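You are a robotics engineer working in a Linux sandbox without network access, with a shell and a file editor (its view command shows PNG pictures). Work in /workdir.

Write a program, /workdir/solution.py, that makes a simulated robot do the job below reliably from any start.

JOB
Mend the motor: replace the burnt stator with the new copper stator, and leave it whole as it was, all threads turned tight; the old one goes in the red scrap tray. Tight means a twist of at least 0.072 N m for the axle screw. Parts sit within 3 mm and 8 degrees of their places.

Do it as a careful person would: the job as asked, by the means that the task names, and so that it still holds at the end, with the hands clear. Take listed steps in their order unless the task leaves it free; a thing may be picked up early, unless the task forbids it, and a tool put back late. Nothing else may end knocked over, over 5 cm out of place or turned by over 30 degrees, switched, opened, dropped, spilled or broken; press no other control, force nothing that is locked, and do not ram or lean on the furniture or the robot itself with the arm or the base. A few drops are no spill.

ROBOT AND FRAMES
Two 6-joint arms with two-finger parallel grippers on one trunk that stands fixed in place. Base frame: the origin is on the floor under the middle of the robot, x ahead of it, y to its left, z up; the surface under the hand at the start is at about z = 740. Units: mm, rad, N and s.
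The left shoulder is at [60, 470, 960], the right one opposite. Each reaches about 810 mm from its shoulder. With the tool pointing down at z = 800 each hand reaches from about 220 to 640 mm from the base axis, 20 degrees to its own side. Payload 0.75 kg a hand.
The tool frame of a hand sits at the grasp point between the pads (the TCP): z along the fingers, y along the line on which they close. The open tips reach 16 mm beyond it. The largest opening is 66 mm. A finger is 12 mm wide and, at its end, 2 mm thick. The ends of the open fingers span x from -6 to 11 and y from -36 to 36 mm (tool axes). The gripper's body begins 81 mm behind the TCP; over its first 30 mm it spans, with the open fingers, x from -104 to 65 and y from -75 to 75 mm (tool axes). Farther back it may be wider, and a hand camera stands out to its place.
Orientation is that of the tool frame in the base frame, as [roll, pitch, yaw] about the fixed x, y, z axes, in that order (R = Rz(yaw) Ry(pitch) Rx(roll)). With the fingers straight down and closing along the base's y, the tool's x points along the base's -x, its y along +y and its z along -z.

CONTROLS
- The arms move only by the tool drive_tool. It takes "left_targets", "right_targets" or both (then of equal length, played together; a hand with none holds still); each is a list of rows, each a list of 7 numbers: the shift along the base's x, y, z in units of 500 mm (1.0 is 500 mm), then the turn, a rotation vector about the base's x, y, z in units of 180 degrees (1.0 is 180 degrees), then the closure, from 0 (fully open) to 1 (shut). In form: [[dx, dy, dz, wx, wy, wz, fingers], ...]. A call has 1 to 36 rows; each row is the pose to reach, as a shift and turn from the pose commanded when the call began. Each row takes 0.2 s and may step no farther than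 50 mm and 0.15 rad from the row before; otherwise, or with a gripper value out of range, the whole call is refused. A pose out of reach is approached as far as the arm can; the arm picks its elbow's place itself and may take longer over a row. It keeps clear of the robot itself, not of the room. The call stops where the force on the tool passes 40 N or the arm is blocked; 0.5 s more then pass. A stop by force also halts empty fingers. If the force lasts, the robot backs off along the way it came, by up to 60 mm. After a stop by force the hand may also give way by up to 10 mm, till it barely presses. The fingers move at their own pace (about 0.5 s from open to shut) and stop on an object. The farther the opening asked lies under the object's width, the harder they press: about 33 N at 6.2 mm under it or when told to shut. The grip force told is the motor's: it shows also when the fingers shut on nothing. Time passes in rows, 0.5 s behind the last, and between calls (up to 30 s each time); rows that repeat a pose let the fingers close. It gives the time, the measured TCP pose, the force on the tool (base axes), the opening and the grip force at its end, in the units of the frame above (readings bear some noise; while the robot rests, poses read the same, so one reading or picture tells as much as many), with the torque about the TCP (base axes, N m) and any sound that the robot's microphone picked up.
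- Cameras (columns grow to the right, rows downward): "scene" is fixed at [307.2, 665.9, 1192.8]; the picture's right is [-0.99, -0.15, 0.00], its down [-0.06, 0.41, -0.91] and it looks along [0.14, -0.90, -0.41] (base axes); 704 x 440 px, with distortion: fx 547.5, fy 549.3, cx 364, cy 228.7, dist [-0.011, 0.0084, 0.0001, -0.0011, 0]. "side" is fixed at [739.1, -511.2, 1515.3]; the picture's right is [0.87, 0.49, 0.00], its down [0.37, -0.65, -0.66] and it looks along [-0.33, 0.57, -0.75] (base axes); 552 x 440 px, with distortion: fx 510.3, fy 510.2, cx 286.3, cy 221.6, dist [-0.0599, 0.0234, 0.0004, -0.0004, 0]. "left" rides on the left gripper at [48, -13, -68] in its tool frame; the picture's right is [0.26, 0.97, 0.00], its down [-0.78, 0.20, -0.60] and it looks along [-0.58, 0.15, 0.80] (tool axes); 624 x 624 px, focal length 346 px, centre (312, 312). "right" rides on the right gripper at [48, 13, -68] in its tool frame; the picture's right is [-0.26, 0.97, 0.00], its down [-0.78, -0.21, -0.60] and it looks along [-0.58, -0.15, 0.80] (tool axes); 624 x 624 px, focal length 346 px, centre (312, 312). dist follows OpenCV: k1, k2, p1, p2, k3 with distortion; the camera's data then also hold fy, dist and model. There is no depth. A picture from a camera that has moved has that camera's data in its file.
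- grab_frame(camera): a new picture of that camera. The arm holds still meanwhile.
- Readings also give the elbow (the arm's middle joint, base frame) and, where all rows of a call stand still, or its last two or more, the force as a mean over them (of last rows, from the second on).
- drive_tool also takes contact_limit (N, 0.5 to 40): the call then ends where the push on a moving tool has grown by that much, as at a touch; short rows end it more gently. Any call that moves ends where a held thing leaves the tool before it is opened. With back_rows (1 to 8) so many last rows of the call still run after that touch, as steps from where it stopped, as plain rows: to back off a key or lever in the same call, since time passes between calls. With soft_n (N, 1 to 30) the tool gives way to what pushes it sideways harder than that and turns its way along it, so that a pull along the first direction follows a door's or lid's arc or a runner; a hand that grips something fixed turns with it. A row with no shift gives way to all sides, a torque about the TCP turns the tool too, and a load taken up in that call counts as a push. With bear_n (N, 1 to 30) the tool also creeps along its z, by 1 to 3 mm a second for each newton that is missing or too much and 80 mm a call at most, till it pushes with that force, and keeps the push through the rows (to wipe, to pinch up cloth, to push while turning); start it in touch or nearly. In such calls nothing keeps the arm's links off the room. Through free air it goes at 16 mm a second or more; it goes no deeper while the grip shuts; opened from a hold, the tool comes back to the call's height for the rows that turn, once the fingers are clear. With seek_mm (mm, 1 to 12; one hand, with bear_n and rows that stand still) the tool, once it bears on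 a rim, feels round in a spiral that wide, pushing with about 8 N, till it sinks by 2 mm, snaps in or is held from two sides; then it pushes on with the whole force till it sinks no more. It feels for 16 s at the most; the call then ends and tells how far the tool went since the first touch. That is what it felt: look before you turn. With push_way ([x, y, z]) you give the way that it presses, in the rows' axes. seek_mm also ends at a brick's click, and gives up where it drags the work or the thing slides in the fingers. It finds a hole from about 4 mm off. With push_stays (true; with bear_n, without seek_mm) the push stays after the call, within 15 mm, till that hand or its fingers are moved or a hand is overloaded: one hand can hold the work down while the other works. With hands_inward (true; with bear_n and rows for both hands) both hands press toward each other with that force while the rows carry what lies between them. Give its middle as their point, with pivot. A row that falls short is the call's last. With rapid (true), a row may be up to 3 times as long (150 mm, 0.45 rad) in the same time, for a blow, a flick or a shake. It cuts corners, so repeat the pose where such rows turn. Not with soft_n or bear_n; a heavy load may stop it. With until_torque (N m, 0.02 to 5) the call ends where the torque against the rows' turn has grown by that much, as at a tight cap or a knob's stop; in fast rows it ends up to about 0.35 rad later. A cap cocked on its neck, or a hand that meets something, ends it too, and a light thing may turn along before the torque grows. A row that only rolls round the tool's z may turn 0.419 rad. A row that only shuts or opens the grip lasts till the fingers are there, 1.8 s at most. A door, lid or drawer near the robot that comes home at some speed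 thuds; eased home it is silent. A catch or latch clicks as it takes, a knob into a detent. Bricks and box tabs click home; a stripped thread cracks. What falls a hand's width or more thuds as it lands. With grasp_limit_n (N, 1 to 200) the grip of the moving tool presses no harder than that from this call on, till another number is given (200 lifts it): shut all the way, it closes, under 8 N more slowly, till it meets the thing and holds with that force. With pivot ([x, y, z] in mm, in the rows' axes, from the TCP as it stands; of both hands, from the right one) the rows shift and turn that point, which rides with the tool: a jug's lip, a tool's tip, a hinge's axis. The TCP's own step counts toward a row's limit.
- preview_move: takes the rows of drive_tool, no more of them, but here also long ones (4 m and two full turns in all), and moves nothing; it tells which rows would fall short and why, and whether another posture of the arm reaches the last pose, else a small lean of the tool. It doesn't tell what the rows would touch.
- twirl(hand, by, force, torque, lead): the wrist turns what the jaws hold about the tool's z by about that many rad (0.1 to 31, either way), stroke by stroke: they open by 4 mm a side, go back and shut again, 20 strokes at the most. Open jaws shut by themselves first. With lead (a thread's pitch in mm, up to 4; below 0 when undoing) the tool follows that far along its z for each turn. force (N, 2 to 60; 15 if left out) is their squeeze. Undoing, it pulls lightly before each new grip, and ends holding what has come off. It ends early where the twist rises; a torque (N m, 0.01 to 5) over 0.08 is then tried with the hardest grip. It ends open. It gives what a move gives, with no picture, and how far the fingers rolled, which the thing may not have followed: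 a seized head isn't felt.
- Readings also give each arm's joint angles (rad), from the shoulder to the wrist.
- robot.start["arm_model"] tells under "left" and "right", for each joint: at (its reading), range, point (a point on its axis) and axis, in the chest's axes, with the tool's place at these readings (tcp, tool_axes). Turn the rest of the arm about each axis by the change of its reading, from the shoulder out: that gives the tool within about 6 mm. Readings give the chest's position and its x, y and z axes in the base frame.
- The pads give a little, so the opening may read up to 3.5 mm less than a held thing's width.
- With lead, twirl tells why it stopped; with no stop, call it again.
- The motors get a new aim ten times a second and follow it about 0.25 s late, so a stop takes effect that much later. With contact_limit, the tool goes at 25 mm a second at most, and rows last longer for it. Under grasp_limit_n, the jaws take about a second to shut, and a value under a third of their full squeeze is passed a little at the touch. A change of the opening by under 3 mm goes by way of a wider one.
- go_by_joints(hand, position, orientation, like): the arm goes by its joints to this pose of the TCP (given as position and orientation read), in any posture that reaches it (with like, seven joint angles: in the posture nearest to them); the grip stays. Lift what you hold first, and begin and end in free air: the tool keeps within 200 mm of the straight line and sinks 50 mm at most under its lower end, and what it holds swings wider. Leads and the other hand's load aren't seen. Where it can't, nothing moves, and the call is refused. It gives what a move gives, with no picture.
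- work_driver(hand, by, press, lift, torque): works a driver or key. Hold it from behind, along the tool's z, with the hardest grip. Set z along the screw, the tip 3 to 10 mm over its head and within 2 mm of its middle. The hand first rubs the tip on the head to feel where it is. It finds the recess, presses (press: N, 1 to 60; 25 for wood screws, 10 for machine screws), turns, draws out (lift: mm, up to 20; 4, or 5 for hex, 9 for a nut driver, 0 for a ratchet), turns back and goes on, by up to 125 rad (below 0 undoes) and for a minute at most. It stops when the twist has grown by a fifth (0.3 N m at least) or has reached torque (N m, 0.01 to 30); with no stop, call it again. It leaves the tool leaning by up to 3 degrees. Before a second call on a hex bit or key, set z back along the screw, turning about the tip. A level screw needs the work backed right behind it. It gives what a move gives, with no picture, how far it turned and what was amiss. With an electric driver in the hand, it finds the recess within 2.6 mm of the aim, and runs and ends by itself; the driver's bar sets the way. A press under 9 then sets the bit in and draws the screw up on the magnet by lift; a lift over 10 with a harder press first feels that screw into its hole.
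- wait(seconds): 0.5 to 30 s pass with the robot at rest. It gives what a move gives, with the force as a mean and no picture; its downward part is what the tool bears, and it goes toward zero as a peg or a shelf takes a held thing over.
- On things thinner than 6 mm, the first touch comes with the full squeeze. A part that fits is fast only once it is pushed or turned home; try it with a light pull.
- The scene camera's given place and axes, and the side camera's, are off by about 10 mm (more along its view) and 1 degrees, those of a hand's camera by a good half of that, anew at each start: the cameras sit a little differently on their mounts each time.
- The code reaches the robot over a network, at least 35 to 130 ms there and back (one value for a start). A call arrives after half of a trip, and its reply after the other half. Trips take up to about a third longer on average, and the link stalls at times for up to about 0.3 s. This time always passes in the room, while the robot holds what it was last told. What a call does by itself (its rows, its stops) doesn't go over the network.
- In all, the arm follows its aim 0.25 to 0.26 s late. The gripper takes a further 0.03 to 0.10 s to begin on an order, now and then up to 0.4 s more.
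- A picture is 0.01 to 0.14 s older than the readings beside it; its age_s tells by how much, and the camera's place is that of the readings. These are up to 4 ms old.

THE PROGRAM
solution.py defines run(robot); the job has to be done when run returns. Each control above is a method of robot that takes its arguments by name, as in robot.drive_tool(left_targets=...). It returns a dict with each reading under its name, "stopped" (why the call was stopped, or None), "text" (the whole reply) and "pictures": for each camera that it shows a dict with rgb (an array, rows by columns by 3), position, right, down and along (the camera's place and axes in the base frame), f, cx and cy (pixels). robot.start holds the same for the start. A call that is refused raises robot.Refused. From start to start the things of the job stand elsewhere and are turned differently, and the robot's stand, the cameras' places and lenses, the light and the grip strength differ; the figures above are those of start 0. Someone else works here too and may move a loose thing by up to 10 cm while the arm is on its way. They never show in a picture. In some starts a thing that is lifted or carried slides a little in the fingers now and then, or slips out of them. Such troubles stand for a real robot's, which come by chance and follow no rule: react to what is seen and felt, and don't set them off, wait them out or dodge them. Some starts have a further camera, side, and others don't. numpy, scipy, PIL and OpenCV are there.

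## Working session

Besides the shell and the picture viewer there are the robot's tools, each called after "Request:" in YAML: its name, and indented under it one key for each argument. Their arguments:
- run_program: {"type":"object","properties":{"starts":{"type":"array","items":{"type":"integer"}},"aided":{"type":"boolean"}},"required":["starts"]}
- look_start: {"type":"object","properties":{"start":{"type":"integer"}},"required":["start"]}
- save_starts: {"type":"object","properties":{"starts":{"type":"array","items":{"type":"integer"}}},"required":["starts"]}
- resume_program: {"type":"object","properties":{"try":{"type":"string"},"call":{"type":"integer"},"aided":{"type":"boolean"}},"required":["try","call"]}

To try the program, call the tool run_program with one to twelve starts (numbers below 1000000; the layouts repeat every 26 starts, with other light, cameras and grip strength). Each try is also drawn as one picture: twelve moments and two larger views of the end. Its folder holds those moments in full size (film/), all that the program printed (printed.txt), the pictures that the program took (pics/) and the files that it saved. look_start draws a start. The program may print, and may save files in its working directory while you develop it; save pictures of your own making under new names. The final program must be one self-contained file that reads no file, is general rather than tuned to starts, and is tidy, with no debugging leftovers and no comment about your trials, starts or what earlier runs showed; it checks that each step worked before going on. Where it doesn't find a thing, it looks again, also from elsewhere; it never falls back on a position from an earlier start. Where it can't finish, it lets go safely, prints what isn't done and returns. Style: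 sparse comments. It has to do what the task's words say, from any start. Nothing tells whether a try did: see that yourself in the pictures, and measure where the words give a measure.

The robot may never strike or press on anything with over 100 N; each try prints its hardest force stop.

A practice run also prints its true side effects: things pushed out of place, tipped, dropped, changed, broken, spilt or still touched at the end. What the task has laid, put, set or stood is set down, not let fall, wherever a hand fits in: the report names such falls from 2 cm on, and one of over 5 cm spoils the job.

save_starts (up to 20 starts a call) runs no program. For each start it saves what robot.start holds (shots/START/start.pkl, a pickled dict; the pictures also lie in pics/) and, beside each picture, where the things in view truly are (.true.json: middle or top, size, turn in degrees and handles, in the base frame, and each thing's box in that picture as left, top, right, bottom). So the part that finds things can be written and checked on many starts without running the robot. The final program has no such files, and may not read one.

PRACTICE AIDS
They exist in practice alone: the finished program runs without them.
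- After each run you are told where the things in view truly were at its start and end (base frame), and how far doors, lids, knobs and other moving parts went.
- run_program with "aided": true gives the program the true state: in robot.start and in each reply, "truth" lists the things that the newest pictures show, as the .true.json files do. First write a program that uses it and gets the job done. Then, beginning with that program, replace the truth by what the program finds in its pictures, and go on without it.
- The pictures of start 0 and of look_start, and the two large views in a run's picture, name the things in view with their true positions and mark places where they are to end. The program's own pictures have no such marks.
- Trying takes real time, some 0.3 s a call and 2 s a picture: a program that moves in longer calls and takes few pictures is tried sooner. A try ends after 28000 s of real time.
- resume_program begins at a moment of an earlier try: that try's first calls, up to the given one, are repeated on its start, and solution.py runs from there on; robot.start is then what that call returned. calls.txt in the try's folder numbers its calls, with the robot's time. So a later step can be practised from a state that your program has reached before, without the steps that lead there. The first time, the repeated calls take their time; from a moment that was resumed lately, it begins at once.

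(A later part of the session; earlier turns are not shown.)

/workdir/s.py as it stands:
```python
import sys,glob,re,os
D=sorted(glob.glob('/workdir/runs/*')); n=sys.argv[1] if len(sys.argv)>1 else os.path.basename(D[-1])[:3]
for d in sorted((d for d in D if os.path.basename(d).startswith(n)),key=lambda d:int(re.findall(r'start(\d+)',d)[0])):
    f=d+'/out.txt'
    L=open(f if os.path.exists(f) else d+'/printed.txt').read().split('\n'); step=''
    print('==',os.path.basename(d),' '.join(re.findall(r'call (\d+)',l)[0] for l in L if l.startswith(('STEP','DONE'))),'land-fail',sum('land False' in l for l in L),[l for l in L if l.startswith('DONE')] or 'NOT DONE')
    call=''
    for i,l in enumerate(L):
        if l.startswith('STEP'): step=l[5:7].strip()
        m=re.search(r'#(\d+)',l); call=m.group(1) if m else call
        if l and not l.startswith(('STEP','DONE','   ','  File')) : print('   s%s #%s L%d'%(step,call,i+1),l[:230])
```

```bash
cd /workdir && sed -n 1001,1380p solution.py
```

```text
        near += list(arm.load.body() @ arm.held[0].T + arm.held[1])
    far = np.vstack([grid((18, 27, 0), 9) + [52, -13 * arm.side, -58], grid((85, 75, 0), 15) + [-24, 0, -81],
                     grid((0, 75, 0), 15) + [65, 0, -81], grid((0, 75, 0), 15) + [-135, 0, -111], ring(60, -200, 12)[0]])
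    return np.vstack([near, far]), np.r_[np.zeros(len(near)), np.full(len(far), 8.)]


class Bench:
    """What stands on the table. Ground that never showed the table's colour counts as taken."""
    CELL, HALF = 4., (440, 640, 0)

    def __init__(self, parts, tray):
        self.parts, self.tray, self.driver = parts, tray, None
        self.cells = (grid(self.HALF, self.CELL) + [0, 0, TABLE]).reshape(int(2 * self.HALF[0] / self.CELL) + 1, -1, 3)
        self.free = np.zeros(self.cells.shape[:2], bool)
        self.ground = self.inside = self.room = None

    def add(self, shot):
        p = shot.project(self.cells)
        table = cv2.erode(shot.coloured('table'), disc(2))
        self.free |= (sample(table, p) > .9) & shot.sees(p) & (unit(self.cells - shot.t)[..., 2] < -.4)
        cap = spot_driver(shot)
        self.driver = self.driver if cap is None else cap
        self.redraw()

    def redraw(self):
        """Small patches of taken ground are low things, like the driver's holder; large ones rise, like the leaflet."""
        holder = self.from_driver(self.cells) < 86
        known = holder | (np.min([self.beside(self.cells, solid) for solid in self.solids()], 0) < 8)
        taken = (~self.free & ~known).astype(np.uint8)
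        large = cv2.morphologyEx(taken, cv2.MORPH_OPEN, disc(int(70 / self.CELL)))
        self.inside = self.CELL * cv2.distanceTransform(large, cv2.DIST_L2, 5)
        rows = np.arange(len(large))[:, None]
        edge = np.maximum.accumulate(np.where(large, -1, rows))
        depth = cv2.dilate(self.CELL * (rows - edge) * (edge >= 0), np.ones((1, 31))) * large
        low = 8 * taken + 17 * (holder & ~self.free)
        self.ground = TABLE + np.clip(1.4 * cv2.dilate(np.maximum(self.inside, depth), np.ones((1, 7))), low, 265)
        self.room = self.CELL * cv2.distanceTransform(self.free.astype(np.uint8), cv2.DIST_L2, 5)

    def from_driver(self, P):
        return np.linalg.norm(P[..., :2] - (np.inf if self.driver is None else self.driver[:2]), axis=-1)

    def rule_out(self, place, radius):
        self.free &= np.linalg.norm(self.cells[..., :2] - place[:2], axis=-1) > radius
        self.redraw()

    def cell(self, P):
        i = np.rint((P[..., :2] + self.HALF[:2]) / self.CELL).astype(int)
        return tuple(np.clip(i[..., k], 0, self.free.shape[k] - 1) for k in (0, 1))

    def on_table(self, place):
        return self.inside[self.cell(place)] < 11

    def solids(self, skip=()):
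        """Upright prisms with rounded corners: middle, axes, half sizes, corner radius and top."""
        axle, square = np.zeros(3), np.eye(3)
        solids = [(axle, square, np.add(PLATE, 1), 0, 0), (axle, square, 0, *FLANGE), (axle, square, 0, 7, AXLE)]
        if self.driver is not None:
            solids += [(self.driver, square, 0, 34, 46), (self.driver, square, 0, 17, DRIVER)]
        if self.tray.t is not None:
            (a, b), R, t = self.tray.half, self.tray.R, self.tray.t
            solids.append((t, R, (a, b), 0, self.tray.floor))
            solids += [(t + side * R @ wall, R, half, 1.5, TABLE + self.tray.height) for side in (-1, 1)
                       for wall, half in ((vec(a - 1.5, 0, 0), (0, b)), (vec(0, b - 1.5, 0), (a, 0)))]
        for part in self.parts:
            if part.t is not None and part not in skip:
                solids.append((part.t, square, 0, part.radius, part.t[2] + part.radius * np.sin(tilt(part.R))))
                if isinstance(part, Bell):
                    solids.append((part.t, square, 0, 9, part.t[2] + 18))
        return solids

    @staticmethod
    def beside(P, solid):
        middle, R, half, radius, _ = solid
        return np.linalg.norm(np.maximum(np.abs((P[..., :2] - middle[:2]) @ R[:2, :2]) - half, 0), axis=-1) - radius

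    def floor(self, place):
        return max([TABLE] + [solid[4] for solid in self.solids(self.parts) if self.beside(place, solid) < 0])

    def gap(self, P, skip=()):
        gap = (P[..., 2] - self.ground[self.cell(P)]) * np.where(self.inside[self.cell(P)] > 6, .6, 1)
        for solid in self.solids(skip):
            side, over = self.beside(P, solid) - 2, P[..., 2] - solid[4]
            gap = np.minimum(gap, np.where((side > 0) & (over > 0), np.hypot(side, over), np.maximum(side, over)))
        return gap

    def clearance(self, arm, p, R, width, skip=()):
        """The least room that the hand has at each of these poses."""
        points, room = hand_points(arm, width)
        return (self.gap(p[..., None, :] + points @ np.swapaxes(R, -1, -2), (*skip, arm.load)) - room).min(-1)

    def spots(self, part):
        """Places on the bare table for a part, with the room around it at each."""
        places = self.cells[::3, ::3]
        rooms = [self.beside(places, solid) for solid in self.solids((part,))]
        room = np.min(rooms + [self.room[::3, ::3] + 4, self.from_driver(places) - 85], 0) - part.radius
        return places[room > 10], room[room > 10]


PAD = vec(3, 0, 10)
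MARGIN = 14.
HOVER = 45.
CEILING = 280.
# Base x, y and yaw from which the right hand sees the table; the left hand's are their mirror images.
LOOKOUTS = ((300, -400, -.6), (300, -330, 0), (440, -330, -.3), (440, -230, 0), (300, -120, .3), (300, -10, 1))


class Hands:
    """Looking, moving, taking and setting down, with either arm."""

    def __init__(self, robot):
        state = dict(robot.start)
        self.right, self.left = Arm(robot, 'right', state), Arm(robot, 'left', state)
        self.bell, self.bearing, self.burnt, self.copper = Bell(), Bearing(), BurntStator(), NewStator(mounted=False)
        self.tray = Tray()
        self.bench = Bench((self.bell, self.bearing, self.burnt, self.copper), self.tray)
        self.busy = None
        self.heading, self.lean = None, 0.

    def travel(self, arm, p, R):
        """Go to a pose, as low as clears what stands on the way."""
        if self.busy not in (None, arm):
            self.rest(self.busy)
        self.busy = arm
        if norm(p - arm.p) > 70:
            arm.sag, arm.landings = SAG, 0
        (p0, R0), q0, q1 = arm.pose, arm.q, arm.posture(arm.within_reach(p, R), R)
        shares = np.linspace(0, 1, int(max(norm(p - p0) / 12, np.abs(q1 - q0).max() / .06)) + 2)
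        turns = np.array([arm.place(q0 + s * (q1 - q0))[1] for s in shares])
        line = p0 + shares[:, None] * (p - p0)
        for height in np.r_[np.arange(min(p0[2], p[2]), CEILING, 8), CEILING]:
            path = np.array([arm.within_reach(np.r_[a[:2], max(a[2], height)], Q) for a, Q in zip(line, turns)])
            if self.bench.clearance(arm, path, turns, arm.width).min() > MARGIN:
                break
        free = path[0][2] < p0[2] + 2 or arm.move(path[0], R0, step=20)
        free = free and arm.play(arm.lead(arm.follow(list(zip(path, turns))[::-2][::-1][1:] or [(path[-1], R)])))
        free = free and (path[-1][2] < p[2] + 2 or arm.move(arm.within_reach(p, R), R, step=20))
        if not free:
            raise Trouble(f'the {arm.hand} hand was stopped on its way')
        if not arm.in_step:
            arm.jump(q1)

    def rest(self, arm):
        self.travel(arm, *arm.to_site(vec(300, 400 * arm.side, 1020), facing(0)))
        self.busy = None

    def look(self, arm):
        """A picture; what the hand holds is measured in it, then masked."""
        shot = arm.look()
        if arm.load:
            part = arm.load
            arm.carry_along()
            part.measured = not part.vague and self.measure_load(arm, shot)
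            cover(shot, part.body() * 1.05 @ part.R.T + part.t)
        return shot

    def measure_load(self, arm, shot):
        part, axes = arm.load, arm.R
        fit = part.fit(shot, part.R, part.t, (7, .4, 9), (.02, .46, .2), axes)
        if not fit:
            return False
        turn = between(fit.R[:, 2], part.R[:, 2])
        if norm(turn) < .06:
            fit = part.fit(shot, rot(turn) @ fit.R, fit.t, (1, .4, 1), (.008, .008, .05), axes) or fit
        part.R, part.t = fit.R, fit.t
        arm.hold(part)
        return True

    def look_at(self, arm, place, height, back=0., turn=0.):
        R = facing(arm.outward(place) + turn)
        p = arm.within_reach(place + height * UP + back * R[:, 0], R)
        while p[2] < CEILING and self.bench.clearance(arm, p, R, OPEN) < MARGIN:
            p = arm.within_reach(p + 8 * UP, R)
        self.travel(arm, p, R)
        if not arm.load and arm.width < OPEN - 3:
            arm.grip(OPEN)
        return self.look(arm)

    def best_find(self, thing, shots):
        fits = [fit for shot in shots for fit in thing.search(shot) if self.bench.on_table(fit.t)]
        fits = [fit for fit in fits if not thing.vague or self.bench.gap(fit.t, (thing,)) > 0]
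        return max(fits, key=Fit.score, default=None)

    def sight(self, thing, shot, shift=8.):
        """Measure a thing anew; tells how far it is from where it was thought to be."""
        fit = thing.fit(shot, thing.R, thing.t, (shift, shift, .5 if thing.vague else 4), (.015, .015, .55))
        if not fit:
            raise Lost(thing)
        moved = norm((fit.t - thing.t)[:2])
        thing.adopt(fit, shot)
        return moved

    def anchor(self, arm, shot):
        """Put the site where this picture shows the motor's base."""
        prior = [2, 2, .01, .002, .002, .01]
        fit = fit_outline(shot.greyness(), base_outline, np.eye(3), np.zeros(3), prior, (9, 6, 4, 2.5, 1.5, 1.5))
        if fit.share > .6 and fit.count > 25:
            arm.shift_site(fit.t)
            arm.place_camera(shot)
            if arm.load:
                arm.carry_along()

    def nearer_arm(self, place):
        return self.right if self.right.slack(place, facing(self.right.outward(place), .4)) > 0 else self.left

    def hunt(self, thing):
        """Look for a thing round its last place, then all over the table."""
        def shots():
            if last is not None:
                arm = self.busy or self.nearer_arm(last)
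                for height, back, turn in ((120, 30, 0), (170, 90, 0), (170, 30, 1.2), (170, 30, -1.2)):
                    yield self.look_at(arm, last * [1, 1, 0], height, back, turn)
            for arm in (self.right, self.left):
                for x, y, yaw in LOOKOUTS:
                    self.travel(arm, *arm.to_site(vec(x, -y * arm.side, 1000), facing(-yaw * arm.side)))
                    yield self.look(arm)

        last = thing.t
        for shot in shots():
            seated = isinstance(thing, Part) and thing.search_axle(shot)
            fit = seated or self.best_find(thing, [shot])
            if fit:
                thing.R, thing.t = fit.R, fit.t
                self.bench.add(shot)
                if thing.vague and not seated:
                    thing.t = shot.drop(shot.project(thing.t), self.bench.floor(thing.t) + thing.height)
                elif isinstance(thing, Part) and not thing.vague:
                    self.inspect(thing)
                return
        raise Trouble(f"can't find the {thing.name}")

    def inspect(self, part):
        """Tilt shows best at a slant, so look from two sides."""
        arm, finds = self.nearer_arm(part.t), []
        for turn in (0, -1.1, 1.1):
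            shot = self.look_at(arm, part.t, 65, 40, turn)
            fit = part.fit(shot, levelled(part.R), part.t, (14, 14, 9), part.doubt)
            if fit:
                slant = np.arccos(unit(shot.t - fit.t) @ fit.R[:, 2])
                finds.append((min(slant, .6) + fit.share, fit, shot))
                if len(finds) > 1 or (slant > .45 and fit.share > .85):
                    break
        if not finds:
            raise Lost(part)
        part.adopt(*max(finds, key=lambda find: find[0])[1:])
        part.inspected = True

    def costs(self, arm, p, R, width, skip=()):
        """How awkward it is to work at these places with the tool's axes R; infinite where it can't be done."""
        p = np.atleast_2d(p)
        bend, roll = arm.chain.wrist(*arm.from_site(p, R))
        slack = np.minimum(arm.slack(p, R), arm.slack(p + 25 * UP, R))
        costs = np.where((slack > 6) & (bend > .05) & (roll < 2.65), np.maximum(14 - slack, 0) * .03 + 3 * (bend < .3), np.inf)
        costs += .3 * (abs(wrap(heading_of(R) - self.heading)) if arm is self.right and self.heading is not None else roll)
        able = np.isfinite(costs)
        if able.any():
            at, above = (self.bench.clearance(arm, p[able] + rise * UP, R, width, skip) for rise in (0, 10))
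            costs[able] += np.where(at > -3, .15 * np.maximum(10 - above, 0), np.inf)
        return costs

    @staticmethod
    def grasp(part, yaw, lean):
        R = part.R @ facing(yaw, lean)
        return part.t - part.depth * part.R[:, 2] - R @ PAD, R

    def best_grasp(self, arm, part):
        """Cost, yaw and lean of the easiest grasp; the yaws put the pads on a stator's teeth."""
        return min((4 * abs(lean) + self.costs(arm, *self.grasp(part, yaw, lean), part.opening, (part,))[0], yaw, lean)
                   for lean in np.arange(self.lean * (arm is self.right), .65, .1) for yaw in np.arange(12) * np.pi / 6)

    def take(self, arm, part):
        cost, yaw, lean = self.best_grasp(arm, part)
        if cost == np.inf:
            raise Trouble(f"the {arm.hand} hand can't get at the {part.name}")
        mounted = part.mounted
        arm.grip(part.opening)
        p, R = self.grasp(part, yaw, lean)
        self.travel(arm, p + HOVER * part.R[:, 2], R)
        for rise, side in ((24, 3.), (0, 1.), (None, 0)):
            shot = arm.look()
            if part.on_axle:
                self.anchor(arm, shot)
            if not (mounted and part.vague) and self.sight(part, shot) > (5 if rise is None else 12):
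                raise Lost(part, 'has been moved')
            if rise is not None:
                p, R = self.grasp(part, yaw, lean)
                arm.land(p + rise * part.R[:, 2], R, side, 1.5 * side, 6, 12 * part.R[:, 2], worst=9)
        if norm(arm.p - p) > 5:
            raise Trouble(f"the fingers don't get round the {part.name}")
        arm.grip(0)
        if abs(arm.width - part.width) > 2.5:
            raise Lost(part, "isn't in the grip as it should be")
        arm.hold(part)
        arm.held[1][1] = 0
        self.lift(arm, mounted)

    def lift(self, arm, mounted):
        part, (p, R) = arm.load, arm.pose
        under = FLANGE[0] + part.radius + 6 - norm(part.t[:2])
        clear = max(AXLE + 10 + part.height - part.t[2], 20) if part.on_axle else 20
        if mounted:
            for rise in (8, 14, 19):
                arm.move(p + rise * UP, R, step=4)
                if arm.p[2] > p[2] + 6.5:
                    break
            else:
                arm.move(p, R, step=4)
                self.release(arm)
                part.R, part.t = levelled(part.R), part.seat * UP
                raise Stuck(f"the {part.name} doesn't come up")
        elif under > 0 and part.t[2] < FLANGE[1]:
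            p = p + under * unit(part.t * [1, 1, 0]) + 2 * UP
            arm.move(p, R, step=3)
        arm.move(arm.within_reach(p + clear * UP, R), R, step=6)

    def release(self, arm):
        arm.relax()
        part = arm.let_go()
        arm.grip(part.opening)
        p, R = arm.pose
        arm.move(arm.within_reach(p + HOVER * UP, R), R, step=12)

    def best_set_down(self, arm, places, costs):
        """Cost, place and tool axes of the easiest way to stand the load on one of the places."""
        order = np.argsort(costs)
        flat = rot(between(arm.R @ arm.held[0][:, 2], UP)) @ arm.R
        best = np.inf, None, None
        for base in [spin(-heading_of(flat)) @ flat] + [facing(0, lean) for lean in np.arange(0, .65, .1)]:
            tipped = tilt(base @ arm.held[0])
            for yaw in np.arange(12) * np.pi / 6 if tipped < .32 else ():
                R, extra = spin(yaw) @ base, 5 * tipped
                able = order[(arm.slack(self.standing(arm, places[order], R), R) > 6) & (costs[order] + extra < best[0])][:40]
                if len(able):
                    total = costs[able] + extra + self.costs(arm, self.standing(arm, places[able], R), R, arm.load.opening)
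                    if total.min() < best[0]:
                        best = total.min(), places[able[total.argmin()]], R
        return best

    @staticmethod
    def standing(arm, place, R):
        """The tool's position at which its load just touches the ground at place."""
        body = (arm.load.body() @ arm.held[0].T + arm.held[1]) @ R.T
        return place - np.r_[body[:, :2].mean(0), body[:, 2].min()]

    def set_down(self, arm, place, R):
        p = self.standing(arm, place, R)
        arm.land(p + 10 * UP, R, 3, 3, 2)
        free = arm.reading('contact_force')[2]
        for depth in (5, 10, 15, 20):
            made = arm.move(p - depth * UP, R, step=4)
            if not made or arm.p[2] - p[2] > 3.5 - depth or arm.reading('contact_force')[2] > free + 10:
                break
        if arm.p[2] - p[2] > 4.5:
            arm.move(p + 30 * UP, R, step=10)
            return False
        part = arm.load
        self.release(arm)
        part.R, part.t = levelled(part.R), np.r_[part.t[:2], place[2] + part.height]
        return True

    def park(self, arm, taker):
        """Stand the load on the bare table, where the arm taker can take it straight from above."""
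        part = arm.load
        for _ in range(5):
            arm.carry_along()
            places, room = self.bench.spots(part)
            costs = np.linalg.norm(places[:, :2] - part.t[:2], axis=1) / 200 + np.maximum(40 - room, 0) / 25
            costs += np.clip(16 - taker.slack(places + 20 * UP, DOWN), 0, None) / 12
            for other in self.bench.parts:
                if other is not part and other.t is not None and not other.mounted:
                    apart = 140 if other is self.copper else 90
                    costs += np.maximum(apart - np.linalg.norm(places - other.t, axis=1), 0) / 40
            cost, place, R = self.best_set_down(arm, places, costs)
            if cost == np.inf:
                break
            self.travel(arm, self.standing(arm, place, R) + 40 * UP, R)
            bare = self.look(arm).share('table', place + grid((part.radius + 4,) * 2 + (0,), 4), unseen=1.)
            if bare > .85 and self.set_down(arm, place, R):
                return self.sight(part, arm.look())
            self.bench.rule_out(place, 30)
        raise Trouble(f'no place to put the {part.name}')
```

```bash
cd /workdir && sed -n 1381,1725p solution.py
```

```text
# The screw stands this far along the tool's x, so that its head lies well on the pads.
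PINCH = 1.5
# A cross recess that follows a stroke of either angle looks least like itself.
LONG_STROKE, SHORT_STROKE = 1.75 * np.pi, .75 * np.pi
TRIES = 6


class Job(Hands):
    def __init__(self, robot):
        super().__init__(robot)
        self.washer, self.screw = Washer(), Screw()

    def survey(self):
        """Find the motor, calibrate each arm on it, and map the table."""
        right, left = self.right, self.left
        left.jump(left.joints_for(*left.to_site(vec(300, 400, 1020), facing(0))))
        shots = []
        for x, y, yaw in LOOKOUTS:
            p, R = right.to_site(vec(x, y, 1000), facing(yaw))
            right.move(p, R) if right.in_step else right.jump(right.joints_for(p, R))
            shots.append(right.look())
        self.busy = right
        fits = [fit for fit in (spot_motor(shot, np.arange(-1.5, 1.6, .1)) for shot in shots) if fit]
        if not fits:
            raise Trouble("can't find the motor")
        best = max(fits, key=lambda fit: fit.count)
        right.shift_site(best.t * [1, 1, 0])
        right.site = right.site[0] @ spin(azimuth(best.R[:, 0])), right.site[1]
        self.calibrate(right, shots, ((70, 190, -.6, .1), (100, 175, -.2, .3), (25, 180, -1.2, 0), (10, 120, -.6, 0)))
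        left.site, left_shots = right.site, []
        for x, y, yaw in LOOKOUTS[1::3]:
            self.travel(left, *left.to_site(vec(x, -y, 1000), facing(-yaw)))
            left_shots.append(left.look())
        self.calibrate(left, left_shots, ((300, 215, 0, .35), (220, 190, .5, .35), (170, 170, -.4, .3), (130, 140, 0, .4)))
        for thing in (self.tray, self.copper):
            fit = self.best_find(thing, shots + left_shots)
            if fit:
                thing.R, thing.t = fit.R, fit.t
        self.bench.redraw()
        self.lean = tilt(right.leaned(90 * UP, DOWN, 32))
        self.heading = heading_of(self.grasp(self.burnt, self.best_grasp(right, self.burnt)[1], 0)[1])

    def level(self):
        """The bell, seen from close by, gives the site's exact height."""
        arm, bell = self.right, self.bell
        self.travel(arm, (SCREW + 28) * UP, facing(self.heading, self.lean))
        shot = arm.look()
        for _ in range(2):
            self.sight(bell, shot)
            arm.shift_site((bell.t[2] - bell.seat) * UP)
            arm.place_camera(shot)
            self.anchor(arm, shot)
            bell.t, bell.home = bell.seat * UP, bell.R

    def calibrate(self, arm, shots, stances):
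        def use(shot):
            arm.place_camera(shot)
            fit = spot_motor(shot, (-.1, 0, .1))
            if fit and norm(fit.t[:2]) < (30 if arm.views else 90):
                arm.calibrate(shot, fit)

        def chart():
            for shot in shots if arm.views else ():
                arm.place_camera(shot)
                self.bench.add(shot)

        for shot in shots:
            use(shot)
        if arm is self.right:
            chart()
        for back, height, turn, lean in stances:
            outward = arm.outward(np.zeros(3))
            R = facing(outward + turn, lean)
            p = arm.within_reach(height * UP - back * spin(outward)[:, 0], R)
            while p[2] < CEILING and self.bench.clearance(arm, p, R, OPEN) < 1.5 * MARGIN:
                p = arm.within_reach(p + 8 * UP, R)
            self.travel(arm, p, R)
            shots.append(arm.look())
            use(shots[-1])
        if len(arm.views) < 2 or np.abs(arm.offsets).max() > .16:
            arm.views, arm.offsets = [], np.zeros(6)
            raise Trouble(f"the {arm.hand} hand doesn't see the motor well enough")
        chart()

    def over_screw(self, roll, opening=26):
        """Bring the open fingers over the screw with the wrist at roll, and take a picture."""
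        arm = self.right
        arm.grip(opening)
        near = self.busy is arm and norm(arm.p[:2]) < 8 and arm.p[2] < SCREW + 25 and tilt(arm.R) < .1
        if not (near and arm.in_step):
            R = arm.leaned((SCREW + 28) * UP, levelled(arm.R) if near else facing(arm.outward(np.zeros(3)) - roll), 8)
            self.travel(arm, (SCREW + 28) * UP, R)
            arm.jump(arm.joints_for((SCREW + 21) * UP, R))
        arm.roll(roll)
        shot = arm.look()
        self.anchor(arm, shot)
        return shot

    def find_screw(self, shot):
        fit = self.screw.fit(shot, np.eye(3), (SCREW + 4) * UP, (.3, .3, 6), (.01, .01, 0))
        if fit:
            self.screw.t = fit.t
        return fit

    def pinch(self, place, side=1.2):
        """Shut the fingers on the screw's head, with their tips at place."""
        arm = self.right
        R = arm.leaned((SCREW + 21) * UP, levelled(arm.R), 8)
        p = place - R @ [PINCH, 0, TIP]
        if norm((arm.p - p)[:2]) > side or abs(arm.p[2] - p[2]) > .9:
            arm.land(p + .5 * UP, R, side, .9, 6, 8 * UP)
        if norm((arm.p - p)[:2]) > 2.5 or not -1.2 < arm.p[2] - p[2] < 2.2:
            return False
        arm.grip(0)
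        return 6.5 < arm.width < 10

    def pinch_upright(self):
        x, y, top = self.screw.t
        return self.pinch(vec(x, y, WASHER + 1.6 + .6 * np.clip(top - SCREW - 1.5, 0, 2.5)))

    def stand_screw(self):
        """A screw that has missed the axle's hole leans on its rim; fingers that shut along its lean stand it up."""
        arm, washer = self.right, self.washer
        for count in range(5):
            shots = [self.over_screw(roll, 44) for roll in (0, -ROLL)]
            upright, leaning, way = self.screw.stance(shots)
            if upright > max(leaning, .5):
                return True
            for shot in shots:
                fit = washer.fit(shot, washer.R, washer.t, (8, 8, 3), washer.doubt)
                if fit:
                    washer.adopt(fit, shot)
            if leaning < .3 or norm(washer.t[:2]) > 7.5:
                break
            arm.roll((arm.q[5] + heading_of(arm.R) - way + np.pi / 2 + ROLL) % np.pi - ROLL)
            if self.pinch((WASHER + 4.3) * UP, .6) and count and tilt(washer.R) < .1:
                arm.twist(arm.q[5] + SHORT_STROKE)
        return False

    def undo_screw(self, strokes=8):
        for _ in range(2 * strokes + 4):
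            if not self.find_screw(self.over_screw(ROLL)):
                raise Trouble("can't see the screw")
            strokes -= self.pinch_upright() and self.right.twist(-ROLL)
            if not strokes:
                return
        raise Trouble("the screw doesn't come out")

    def tighten(self):
        """Run the screw in, then go on in short strokes till its head twice fails to follow the hardest grip."""
        arm, before, whole, stalls, strokes = self.right, None, False, 0, 7
        if arm.load or not (self.washer.on_axle and self.stand_screw()):
            self.put_back_washer()
        for _ in range(24):
            shot = self.over_screw(-ROLL)
            if not self.find_screw(shot):
                raise Lost(self.washer, "doesn't hold the screw over the axle")
            rise, recess = self.screw.t[2] - SCREW, self.screw.recess(shot)
            if before is not None:
                stalls = stalls + (1 if whole else .5) if likeness(recess, before) > .72 else 0
            if stalls > 1 and rise < 3:
                return
            before = None
            if self.pinch_upright():
                whole = arm.twist((LONG_STROKE if strokes > 0 else SHORT_STROKE) - ROLL)
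                strokes = strokes - (rise < 7) if whole or rise > 3 else 0
                before = recess if arm.q[5] > 1.8 - ROLL else None
        raise Trouble("the screw doesn't get tight")

    def take_off(self, part):
        arm = self.right
        if arm.load is not part:
            if self.bench.floor(part.t) < 0:
                return
            try:
                self.take(arm, part)
            except Stuck:
                if part is self.bell:
                    self.undo_screw(3)
                raise
        self.park(arm, arm)

    def scrap(self):
        part, tray = self.burnt, self.tray
        for _ in range(6):
            if tray.t is None:
                self.hunt(tray)
            arm = next((arm for arm in (self.right, self.left) if arm.load is part), None)
            if arm is None:
                arm = self.right if part.on_axle else self.arm_for(part, self.nearer_arm(tray.t))
                if tray.holds(part.t) and not (part.fell and self.best_grasp(arm, part)[0] < 2):
                    return
                self.take(arm, part)
            places = tray.places(part.radius + 6)
            cost, place, R = self.best_set_down(arm, places, np.linalg.norm(places - tray.t, axis=1) / 40)
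            if cost == np.inf:
                self.park(arm, self.left if arm is self.right else self.right)
                self.take(self.left if arm is self.right else self.right, part)
                continue
            self.travel(arm, self.standing(arm, place, R) + 75 * UP, R)
            if self.sight(tray, self.look(arm), 20) < 6:
                self.travel(arm, self.standing(arm, place, R) + 45 * UP, R)
                if self.set_down(arm, place, R):
                    self.sight(part, arm.look())
        raise Trouble("the burnt stator isn't in the tray")

    def arm_for(self, part, wanted):
        return min((self.right, self.left), key=lambda arm: self.best_grasp(arm, part)[0] + (arm is not wanted))

    def seat_pose(self, part):
        """Cost and tool axes with which the right hand best holds its load upright on the axle, turned as it was."""
        arm, options = self.right, []
        for turn in np.arange(0, 6.2, part.period or np.pi / 6):
            R = spin(turn) @ part.home @ arm.held[0].T
            p = part.seat * UP - R @ arm.held[1]
            able = part.measured and arm.slack(p + 60 * UP, R) > 0 and tilt(R) < max(.2, self.lean + .1)
            cost = self.costs(arm, p, R, part.opening, self.bench.parts)[0] if able else np.inf
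            options.append((cost + (part is self.bell and turn > 0), R))
        return min(options, key=lambda option: option[0])

    def fetch(self, part):
        """Get a part into the right hand so that it can go on the axle, by way of the table if need be."""
        right = self.right
        for _ in range(4):
            if part not in (right.load, self.left.load):
                if part.t is None:
                    self.hunt(part)
                elif part is self.copper and not part.inspected:
                    self.inspect(part)
                self.take(self.arm_for(part, right), part)
            arm = right if right.load is part else self.left
            self.look(arm)
            if arm is right and self.seat_pose(part)[0] < np.inf:
                return
            self.park(arm, right)
        raise Trouble(f"can't get a good hold of the {part.name}")

    def line_up(self, part, aim):
        """Hold a part just over where it enters, true by the pictures; gives the tool's pose with the part seated."""
        arm = self.right
        for _ in range(3):
            cost, R = self.seat_pose(part)
            if cost == np.inf:
                raise Trouble(f"the {part.name} doesn't lie true in the fingers")
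            arm.land(aim + (part.seat + part.entry + 4) * UP - R @ arm.held[1], R, .6, 2, worst=9)
            self.anchor(arm, self.look(arm))
            foot = part.t - part.height * part.R[:, 2] - aim
            if norm(foot[:2]) < .7 and tilt(part.R) < .04:
                break
        return aim + part.seat * UP - R @ arm.held[1], R

    def bring(self, part):
        arm = self.right
        self.fetch(part)
        R = self.seat_pose(part)[1]
        self.travel(arm, (AXLE + part.height + 18) * UP - R @ arm.held[1], R)
        self.anchor(arm, self.look(arm))

    def put_back_washer(self):
        """Near the axle's end is enough: standing the screw up draws the washer to the middle."""
        self.bring(self.washer)
        self.right.lower(*self.line_up(self.washer, np.zeros(3)))
        self.release(self.right)
        self.stand_screw()

    def put_on(self, part):
        arm = self.right
        if part.mounted and arm.load is not part and not part.fell:
            return
        self.bring(part)
        for aim in np.vstack([np.zeros((3, 3)), ring(.6, 0, 4)[0]]):
            p, R = self.line_up(part, aim)
            if arm.lower(p, R):
                self.anchor(arm, self.look(arm))
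                if part.mounted:
                    break
            arm.move(p + (part.entry + 14) * UP, R, step=6)
        else:
            raise Trouble(f"the {part.name} doesn't go on the axle")
        self.release(arm)
        shot = arm.look()
        self.anchor(arm, shot)
        fit = part.fit(shot, levelled(part.R), part.seat * UP, (.5, .5, 6), (.015, .015, .2))
        if not fit or fit.t[2] > part.seat + 2.8:
            raise Lost(part, "doesn't sit on the axle")
        part.R, part.t = levelled(fit.R), part.seat * UP

    def recover(self):
        arm = self.busy
        if arm:
            if not arm.load:
                arm.relax()
                arm.grip(min(OPEN, arm.width + 14))
            p, R = arm.pose
            if p[2] < 130:
                arm.move(arm.within_reach(p + 45 * UP, R), R, step=10)

    def attempt(self, step, *args):
        lost = None
        for count in range(TRIES):
            try:
                if count:
                    self.recover()
                if lost:
                    self.hunt(lost)
                lost = None
                return step(*args)
            except Trouble as trouble:
                if count == TRIES - 1:
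                    raise
                print(f'{trouble}; trying again')
                lost = getattr(trouble, 'thing', lost)

    def steps(self):
        return [('look over the table', self.survey), ('measure the motor', self.level), ('undo the screw', self.undo_screw),
                ('take off the rotor bell', self.take_off, self.bell), ('take off the bearing', self.take_off, self.bearing),
                ('put the burnt stator in the tray', self.scrap), ('put on the copper stator', self.put_on, self.copper),
                ('put on the bearing', self.put_on, self.bearing), ('put on the rotor bell', self.put_on, self.bell),
                ('turn the screw tight', self.tighten)]

    def withdraw(self):
        arm = self.busy
        if arm:
            if arm.load:
                self.park(arm, arm)
            self.recover()
            self.rest(arm)


def run(robot):
    job = Job(robot)
    steps = job.steps()
    try:
        while steps:
            job.attempt(*steps[0][1:])
            steps.pop(0)
    except Exception as trouble:
        print(f'Gave up: {trouble}. Not done: ' + '; '.join(step[0] for step in steps) + '.')
    try:
        job.attempt(job.withdraw)
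    except Exception as trouble:
        print(f'The hands are not clear: {trouble}.')
```

```bash
cd /workdir && cp solution.py dev/final_069.py && md5sum solution.py
```

```text
b224fd70160c60c0367c7e97b411a276  solution.py
```

Request:
run_program:
  starts: [246,247,248,249,250,251,252,253]
  aided: false

```text
start 246: the program ran to its end; ended at 498 s after 358 calls; force stops 0; side effects: none; picture: runs/069_start246/film.png
truly, at the start (base frame, mm): copper stator middle [403.0, -77.0, 754.0], turned 91.0 degrees; ball bearing middle [465.0, -100.0, 798.0], turned -90.0 degrees; rotor bell middle [465.0, -100.0, 792.0], turned -90.0 degrees; brass cup washer middle [465.0, -100.0, 812.0], turned -90.0 degrees; axle screw middle [465.0, -100.0, 811.0], turned -90.0 degrees; burnt stator middle [465.0, -100.0, 784.0], turned -90.0 degrees; scrap top [335.0, 96.0, 744.0], turned -77.0 degrees; yellow screwdriver middle [558.0, -278.0, 824.0], turned -82.0 degrees; red scrap tray middle [335.0, 96.0, 756.0], turned -77.0 degrees; screwdriver holder middle [555.0, -259.0, 768.0], turned -82.0 degrees; stator holder middle [480.0, 115.0, 749.0], turned -90.0 degrees; motor leaflet middle [737.0, -138.0, 873.0], turned -93.0 degrees
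truly, at the end (base frame, mm): copper stator middle [465.0, -100.0, 784.0], turned 91.0 degrees; ball bearing middle [465.0, -100.0, 798.0], turned -88.0 degrees; rotor bell middle [465.0, -101.0, 792.0], turned -90.0 degrees; brass cup washer middle [465.0, -100.0, 812.0], turned -158.0 degrees; axle screw middle [465.0, -100.0, 811.0], turned 7.0 degrees; burnt stator middle [337.0, 86.0, 752.0], turned -88.0 degrees; scrap top [335.0, 96.0, 744.0], turned -77.0 degrees; yellow screwdriver middle [558.0, -278.0, 824.0], turned -82.0 degrees; screwdriver holder middle [555.0, -259.0, 768.0], turned -82.0 degrees; red scrap tray middle [335.0, 96.0, 756.0], turned -77.0 degrees; stator holder middle [480.0, 115.0, 749.0], turned -90.0 degrees

start 247: the program ran to its end; ended at 453 s after 308 calls; force stops 0; side effects: none; picture: runs/069_start247/film.png
truly, at the start (base frame, mm): copper stator middle [364.0, -11.0, 749.0], turned -157.0 degrees; ball bearing middle [465.0, -100.0, 798.0], turned -90.0 degrees; rotor bell middle [465.0, -100.0, 792.0], turned -90.0 degrees; brass cup washer middle [465.0, -100.0, 812.0], turned -90.0 degrees; axle screw middle [465.0, -100.0, 811.0], turned -90.0 degrees; burnt stator middle [465.0, -100.0, 784.0], turned -90.0 degrees; scrap top [348.0, 138.0, 744.0], turned -56.0 degrees; yellow screwdriver middle [340.0, -339.0, 824.0], turned -110.0 degrees; red scrap tray middle [348.0, 138.0, 756.0], turned -56.0 degrees; stator holder middle [480.0, 115.0, 749.0], turned -90.0 degrees; screwdriver holder middle [347.0, -320.0, 768.0], turned -110.0 degrees; motor leaflet middle [707.0, -120.0, 873.0], turned -71.0 degrees
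truly, at the end (base frame, mm): copper stator middle [465.0, -100.0, 784.0], turned -150.0 degrees; ball bearing middle [465.0, -100.0, 798.0], turned -91.0 degrees; rotor bell middle [465.0, -100.0, 792.0], turned -90.0 degrees; brass cup washer middle [465.0, -100.0, 812.0], turned -90.0 degrees; axle screw middle [465.0, -100.0, 811.0], turned -1.0 degrees; burnt stator middle [348.0, 115.0, 752.0], turned -60.0 degrees; scrap top [348.0, 138.0, 744.0], turned -56.0 degrees; yellow screwdriver middle [340.0, -339.0, 824.0], turned -110.0 degrees; screwdriver holder middle [347.0, -320.0, 768.0], turned -110.0 degrees; red scrap tray middle [348.0, 138.0, 756.0], turned -56.0 degrees; stator holder middle [480.0, 115.0, 749.0], turned -90.0 degrees

start 248: the program ran to its end; ended at 536 s after 374 calls; force stops 0; side effects: none; picture: runs/069_start248/film.png
truly, at the start (base frame, mm): copper stator middle [483.0, 187.0, 749.0], turned 150.0 degrees; ball bearing middle [465.0, -100.0, 798.0], turned -90.0 degrees; rotor bell middle [465.0, -100.0, 792.0], turned -90.0 degrees; brass cup washer middle [465.0, -100.0, 812.0], turned -90.0 degrees; axle screw middle [465.0, -100.0, 811.0], turned -90.0 degrees; burnt stator middle [465.0, -100.0, 784.0], turned -90.0 degrees; scrap top [358.0, 172.0, 744.0], turned -95.0 degrees; red scrap tray middle [358.0, 172.0, 756.0], turned -95.0 degrees; stator holder middle [480.0, 115.0, 749.0], turned -90.0 degrees; yellow screwdriver middle [392.0, -376.0, 824.0], turned -82.0 degrees; screwdriver holder middle [389.0, -356.0, 768.0], turned -82.0 degrees; motor leaflet middle [666.0, -51.0, 873.0], turned -94.0 degrees
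truly, at the end (base frame, mm): copper stator middle [465.0, -100.0, 784.0], turned 120.0 degrees; ball bearing middle [465.0, -100.0, 798.0], turned -105.0 degrees; rotor bell middle [465.0, -100.0, 792.0], turned -90.0 degrees; brass cup washer middle [465.0, -100.0, 812.0], turned -76.0 degrees; axle screw middle [465.0, -100.0, 811.0], turned 26.0 degrees; burnt stator middle [360.0, 175.0, 752.0], turned -71.0 degrees; scrap top [358.0, 172.0, 744.0], turned -95.0 degrees; yellow screwdriver middle [392.0, -376.0, 824.0], turned -82.0 degrees; screwdriver holder middle [389.0, -356.0, 768.0], turned -82.0 degrees; red scrap tray middle [358.0, 172.0, 756.0], turned -95.0 degrees; stator holder middle [480.0, 115.0, 749.0], turned -90.0 degrees

start 249: the program ran to its end; ended at 711 s after 513 calls; force stops 0; side effects: none; picture: runs/069_start249/film.png
truly, at the start (base frame, mm): copper stator middle [355.0, 87.0, 749.0], turned 31.0 degrees; ball bearing middle [465.0, -50.0, 798.0], turned -90.0 degrees; rotor bell middle [465.0, -50.0, 792.0], turned -90.0 degrees; brass cup washer middle [465.0, -50.0, 812.0], turned -90.0 degrees; axle screw middle [465.0, -50.0, 811.0], turned -90.0 degrees; burnt stator middle [465.0, -50.0, 784.0], turned -90.0 degrees; scrap top [325.0, 247.0, 744.0], turned -113.0 degrees; red scrap tray middle [325.0, 247.0, 756.0], turned -113.0 degrees; stator holder middle [480.0, 165.0, 749.0], turned -90.0 degrees; yellow screwdriver middle [545.0, -246.0, 824.0], turned -95.0 degrees; screwdriver holder middle [547.0, -226.0, 768.0], turned -95.0 degrees
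truly, at the end (base frame, mm): copper stator middle [465.0, -50.0, 784.0], turned 30.0 degrees; ball bearing middle [465.0, -50.0, 798.0], turned -91.0 degrees; rotor bell middle [466.0, -50.0, 792.0], turned -90.0 degrees; brass cup washer middle [465.0, -50.0, 812.0], turned -74.0 degrees; axle screw middle [465.0, -50.0, 811.0], turned -38.0 degrees; burnt stator middle [325.0, 246.0, 752.0], turned -104.0 degrees; scrap top [325.0, 247.0, 744.0], turned -113.0 degrees; red scrap tray middle [325.0, 247.0, 756.0], turned -113.0 degrees; yellow screwdriver middle [545.0, -246.0, 824.0], turned -95.0 degrees; screwdriver holder middle [547.0, -226.0, 768.0], turned -95.0 degrees; stator holder middle [480.0, 165.0, 749.0], turned -90.0 degrees
the burnt stator is not where it was; trying again

start 250: the program ran to its end; ended at 493 s after 347 calls; force stops 0; side effects: none; picture: runs/069_start250/film.png
truly, at the start (base frame, mm): copper stator middle [366.0, -80.0, 755.0], turned 167.0 degrees; ball bearing middle [465.0, -200.0, 798.0], turned -90.0 degrees; rotor bell middle [465.0, -200.0, 792.0], turned -90.0 degrees; brass cup washer middle [465.0, -200.0, 812.0], turned -90.0 degrees; axle screw middle [465.0, -200.0, 811.0], turned -90.0 degrees; burnt stator middle [465.0, -200.0, 784.0], turned -90.0 degrees; scrap top [342.0, 69.0, 744.0], turned -110.0 degrees; yellow screwdriver middle [531.0, -433.0, 824.0], turned -71.0 degrees; red scrap tray middle [342.0, 69.0, 756.0], turned -110.0 degrees; stator holder middle [414.0, -70.0, 749.0], turned -100.0 degrees; screwdriver holder middle [525.0, -414.0, 768.0], turned -71.0 degrees; motor leaflet middle [733.0, -98.0, 873.0], turned -82.0 degrees
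truly, at the end (base frame, mm): copper stator middle [465.0, -200.0, 784.0], turned -179.0 degrees; ball bearing middle [465.0, -200.0, 798.0], turned -89.0 degrees; rotor bell middle [465.0, -199.0, 792.0], turned -90.0 degrees; brass cup washer middle [464.0, -200.0, 812.0], turned -89.0 degrees; axle screw middle [465.0, -200.0, 811.0], turned -163.0 degrees; burnt stator middle [339.0, 60.0, 752.0], turned -89.0 degrees; scrap top [342.0, 69.0, 744.0], turned -110.0 degrees; yellow screwdriver middle [531.0, -433.0, 824.0], turned -71.0 degrees; screwdriver holder middle [525.0, -414.0, 768.0], turned -71.0 degrees; red scrap tray middle [342.0, 69.0, 756.0], turned -110.0 degrees
the copper stator is not where it was; trying again

start 251: the program ran to its end; ended at 564 s after 406 calls; force stops 0; side effects: none; picture: runs/069_start251/film.png
truly, at the start (base frame, mm): copper stator middle [590.0, -57.0, 749.0], turned 78.0 degrees; ball bearing middle [465.0, -100.0, 798.0], turned -90.0 degrees; rotor bell middle [465.0, -100.0, 792.0], turned -90.0 degrees; brass cup washer middle [465.0, -100.0, 812.0], turned -90.0 degrees; axle screw middle [465.0, -100.0, 811.0], turned -90.0 degrees; burnt stator middle [465.0, -100.0, 784.0], turned -90.0 degrees; scrap top [334.0, -69.0, 744.0], turned 64.0 degrees; stator holder middle [480.0, 115.0, 749.0], turned -90.0 degrees; red scrap tray middle [334.0, -69.0, 756.0], turned 64.0 degrees; yellow screwdriver middle [573.0, -308.0, 824.0], turned -63.0 degrees; screwdriver holder middle [564.0, -290.0, 768.0], turned -63.0 degrees; motor leaflet middle [756.0, -179.0, 873.0], turned -87.0 degrees
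truly, at the end (base frame, mm): copper stator middle [465.0, -100.0, 784.0], turned 90.0 degrees; ball bearing middle [465.0, -100.0, 798.0], turned -89.0 degrees; rotor bell middle [465.0, -100.0, 792.0], turned -90.0 degrees; brass cup washer middle [465.0, -100.0, 812.0], turned -90.0 degrees; axle screw middle [465.0, -100.0, 811.0], turned -135.0 degrees; burnt stator middle [335.0, -66.0, 752.0], turned -118.0 degrees; scrap top [334.0, -69.0, 744.0], turned 64.0 degrees; yellow screwdriver middle [573.0, -308.0, 824.0], turned -63.0 degrees; screwdriver holder middle [564.0, -290.0, 768.0], turned -63.0 degrees; red scrap tray middle [334.0, -69.0, 756.0], turned 64.0 degrees; stator holder middle [480.0, 115.0, 749.0], turned -90.0 degrees

start 252: the program ran to its end; ended at 530 s after 369 calls; force stops 0; side effects: none; picture: runs/069_start252/film.png
truly, at the start (base frame, mm): copper stator middle [451.0, -152.0, 754.0], turned 6.0 degrees; ball bearing middle [515.0, -200.0, 798.0], turned -90.0 degrees; rotor bell middle [515.0, -200.0, 792.0], turned -90.0 degrees; brass cup washer middle [515.0, -200.0, 812.0], turned -90.0 degrees; axle screw middle [515.0, -200.0, 811.0], turned -90.0 degrees; burnt stator middle [515.0, -200.0, 784.0], turned -90.0 degrees; scrap top [390.0, 112.0, 744.0], turned -96.0 degrees; yellow screwdriver middle [414.0, -449.0, 824.0], turned -52.0 degrees; screwdriver holder middle [401.0, -434.0, 768.0], turned -52.0 degrees; red scrap tray middle [390.0, 112.0, 756.0], turned -96.0 degrees; motor leaflet middle [717.0, -217.0, 873.0], turned -86.0 degrees; stator holder middle [530.0, 15.0, 749.0], turned -90.0 degrees
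truly, at the end (base frame, mm): copper stator middle [514.0, -200.0, 784.0], turned 30.0 degrees; ball bearing middle [515.0, -200.0, 798.0], turned -88.0 degrees; rotor bell middle [514.0, -200.0, 792.0], turned -90.0 degrees; brass cup washer middle [515.0, -200.0, 812.0], turned -90.0 degrees; axle screw middle [515.0, -200.0, 811.0], turned -78.0 degrees; burnt stator middle [389.0, 93.0, 752.0], turned -60.0 degrees; scrap top [390.0, 112.0, 744.0], turned -96.0 degrees; yellow screwdriver middle [414.0, -449.0, 824.0], turned -52.0 degrees; screwdriver holder middle [401.0, -434.0, 768.0], turned -52.0 degrees; red scrap tray middle [390.0, 112.0, 756.0], turned -96.0 degrees
the copper stator is not where it was; trying again

start 253: the program ran to its end; ended at 593 s after 420 calls; force stops 0; side effects: none; picture: runs/069_start253/film.png
truly, at the start (base frame, mm): copper stator middle [549.0, -135.0, 749.0], turned 111.0 degrees; ball bearing middle [465.0, -100.0, 798.0], turned -90.0 degrees; rotor bell middle [465.0, -100.0, 792.0], turned -90.0 degrees; brass cup washer middle [465.0, -100.0, 812.0], turned -90.0 degrees; axle screw middle [465.0, -100.0, 811.0], turned -90.0 degrees; burnt stator middle [465.0, -100.0, 784.0], turned -90.0 degrees; scrap top [351.0, 99.0, 744.0], turned -78.0 degrees; red scrap tray middle [351.0, 99.0, 756.0], turned -78.0 degrees; yellow screwdriver middle [480.0, -301.0, 824.0], turned -75.0 degrees; stator holder middle [480.0, 115.0, 749.0], turned -90.0 degrees; screwdriver holder middle [475.0, -281.0, 768.0], turned -75.0 degrees
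truly, at the end (base frame, mm): copper stator middle [465.0, -100.0, 784.0], turned 121.0 degrees; ball bearing middle [465.0, -100.0, 798.0], turned -87.0 degrees; rotor bell middle [465.0, -100.0, 792.0], turned -90.0 degrees; brass cup washer middle [465.0, -100.0, 812.0], turned -109.0 degrees; axle screw middle [465.0, -100.0, 811.0], turned 11.0 degrees; burnt stator middle [349.0, 89.0, 752.0], turned -88.0 degrees; scrap top [351.0, 99.0, 744.0], turned -78.0 degrees; yellow screwdriver middle [480.0, -301.0, 824.0], turned -75.0 degrees; screwdriver holder middle [475.0, -281.0, 768.0], turned -75.0 degrees; red scrap tray middle [351.0, 99.0, 756.0], turned -78.0 degrees; stator holder middle [480.0, 115.0, 749.0], turned -90.0 degrees
```

```bash
cd /workdir && python3 s.py 069; for d in runs/069_*; do echo "== $d"; cat $d/printed.txt; done
```

```text
== 069_start246  land-fail 0 NOT DONE
== 069_start247  land-fail 0 NOT DONE
== 069_start248  land-fail 0 NOT DONE
== 069_start249  land-fail 0 NOT DONE
   s # L1 the burnt stator is not where it was; trying again
== 069_start250  land-fail 0 NOT DONE
   s # L1 the copper stator is not where it was; trying again
== 069_start251  land-fail 0 NOT DONE
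== 069_start252  land-fail 0 NOT DONE
   s # L1 the copper stator is not where it was; trying again
== 069_start253  land-fail 0 NOT DONE
== runs/069_start246
== runs/069_start247
== runs/069_start248
== runs/069_start249
the burnt stator is not where it was; trying again
== runs/069_start250
the copper stator is not where it was; trying again
== runs/069_start251
== runs/069_start252
the copper stator is not where it was; trying again
== runs/069_start253
```

View /workdir/runs/069_start249/film.png

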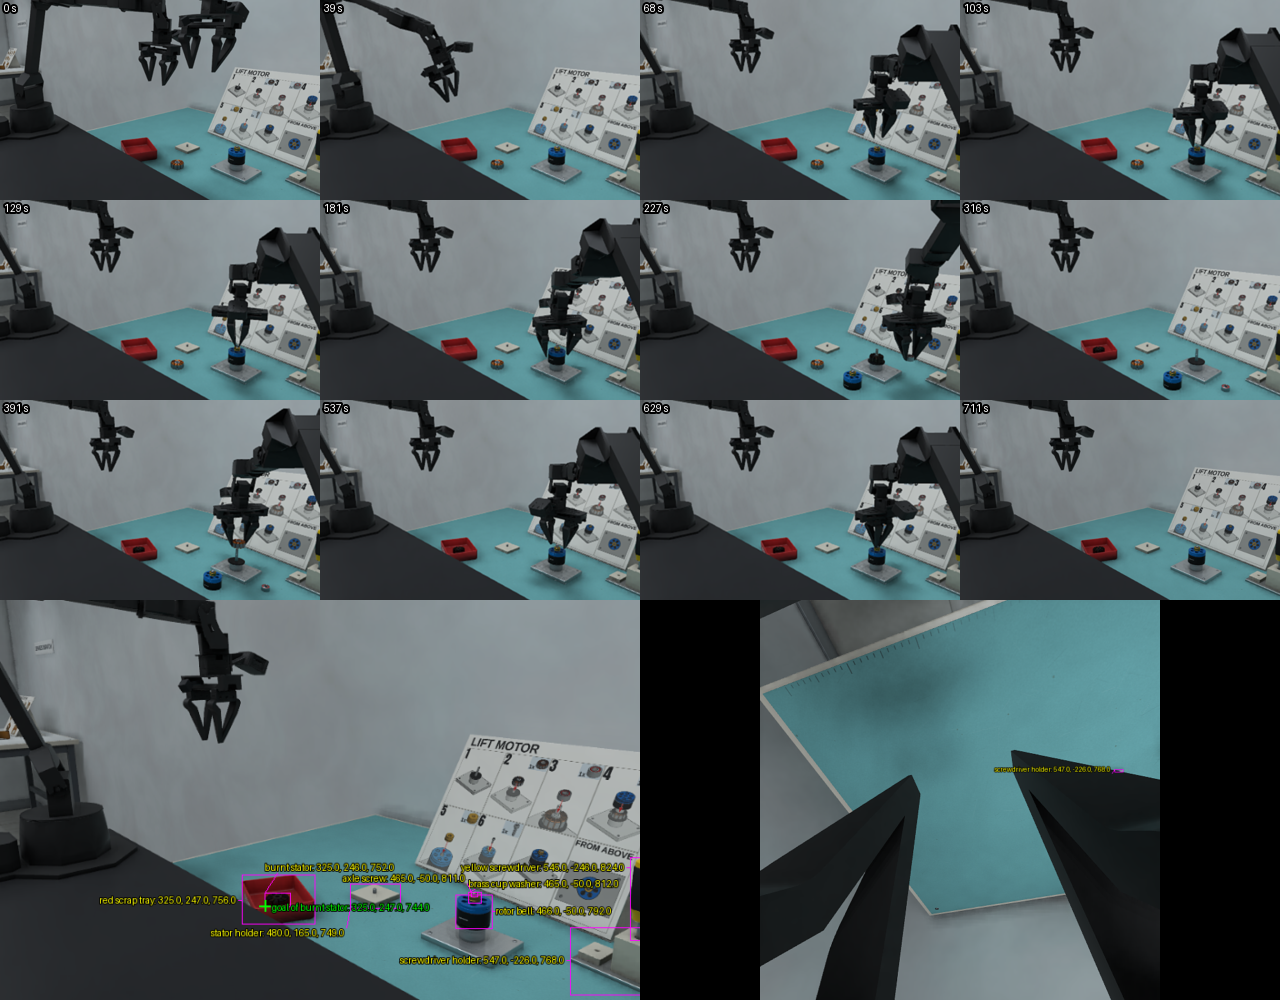

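```bash
cd /workdir && cat s.py; md5sum solution.py; ls runs/069_start246; tail -5 runs/069_start246/calls.txt; grep -il "crack\|thud" runs/069_*/calls.txt
```

```text
import sys,glob,re,os
D=sorted(glob.glob('/workdir/runs/*')); n=sys.argv[1] if len(sys.argv)>1 else os.path.basename(D[-1])[:3]
for d in sorted((d for d in D if os.path.basename(d).startswith(n)),key=lambda d:int(re.findall(r'start(\d+)',d)[0])):
    f=d+'/out.txt'
    L=open(f if os.path.exists(f) else d+'/printed.txt').read().split('\n'); step=''
    print('==',os.path.basename(d),' '.join(re.findall(r'call (\d+)',l)[0] for l in L if l.startswith(('STEP','DONE'))),'land-fail',sum('land False' in l for l in L),[l for l in L if l.startswith('DONE')] or 'NOT DONE')
    call=''
    for i,l in enumerate(L):
        if l.startswith('STEP'): step=l[5:7].strip()
        m=re.search(r'#(\d+)',l); call=m.group(1) if m else call
        if l and not l.startswith(('STEP','DONE','   ','  File')) : print('   s%s #%s L%d'%(step,call,i+1),l[:230])
b224fd70160c60c0367c7e97b411a276  solution.py
calls.txt
film
film.png
pics
printed.txt
solution.py
354 488.7 s grab_frame
355 489.7 s drive_tool
356 490.6 s drive_tool
357 492.2 s drive_tool
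358 498.3 s drive_tool
```

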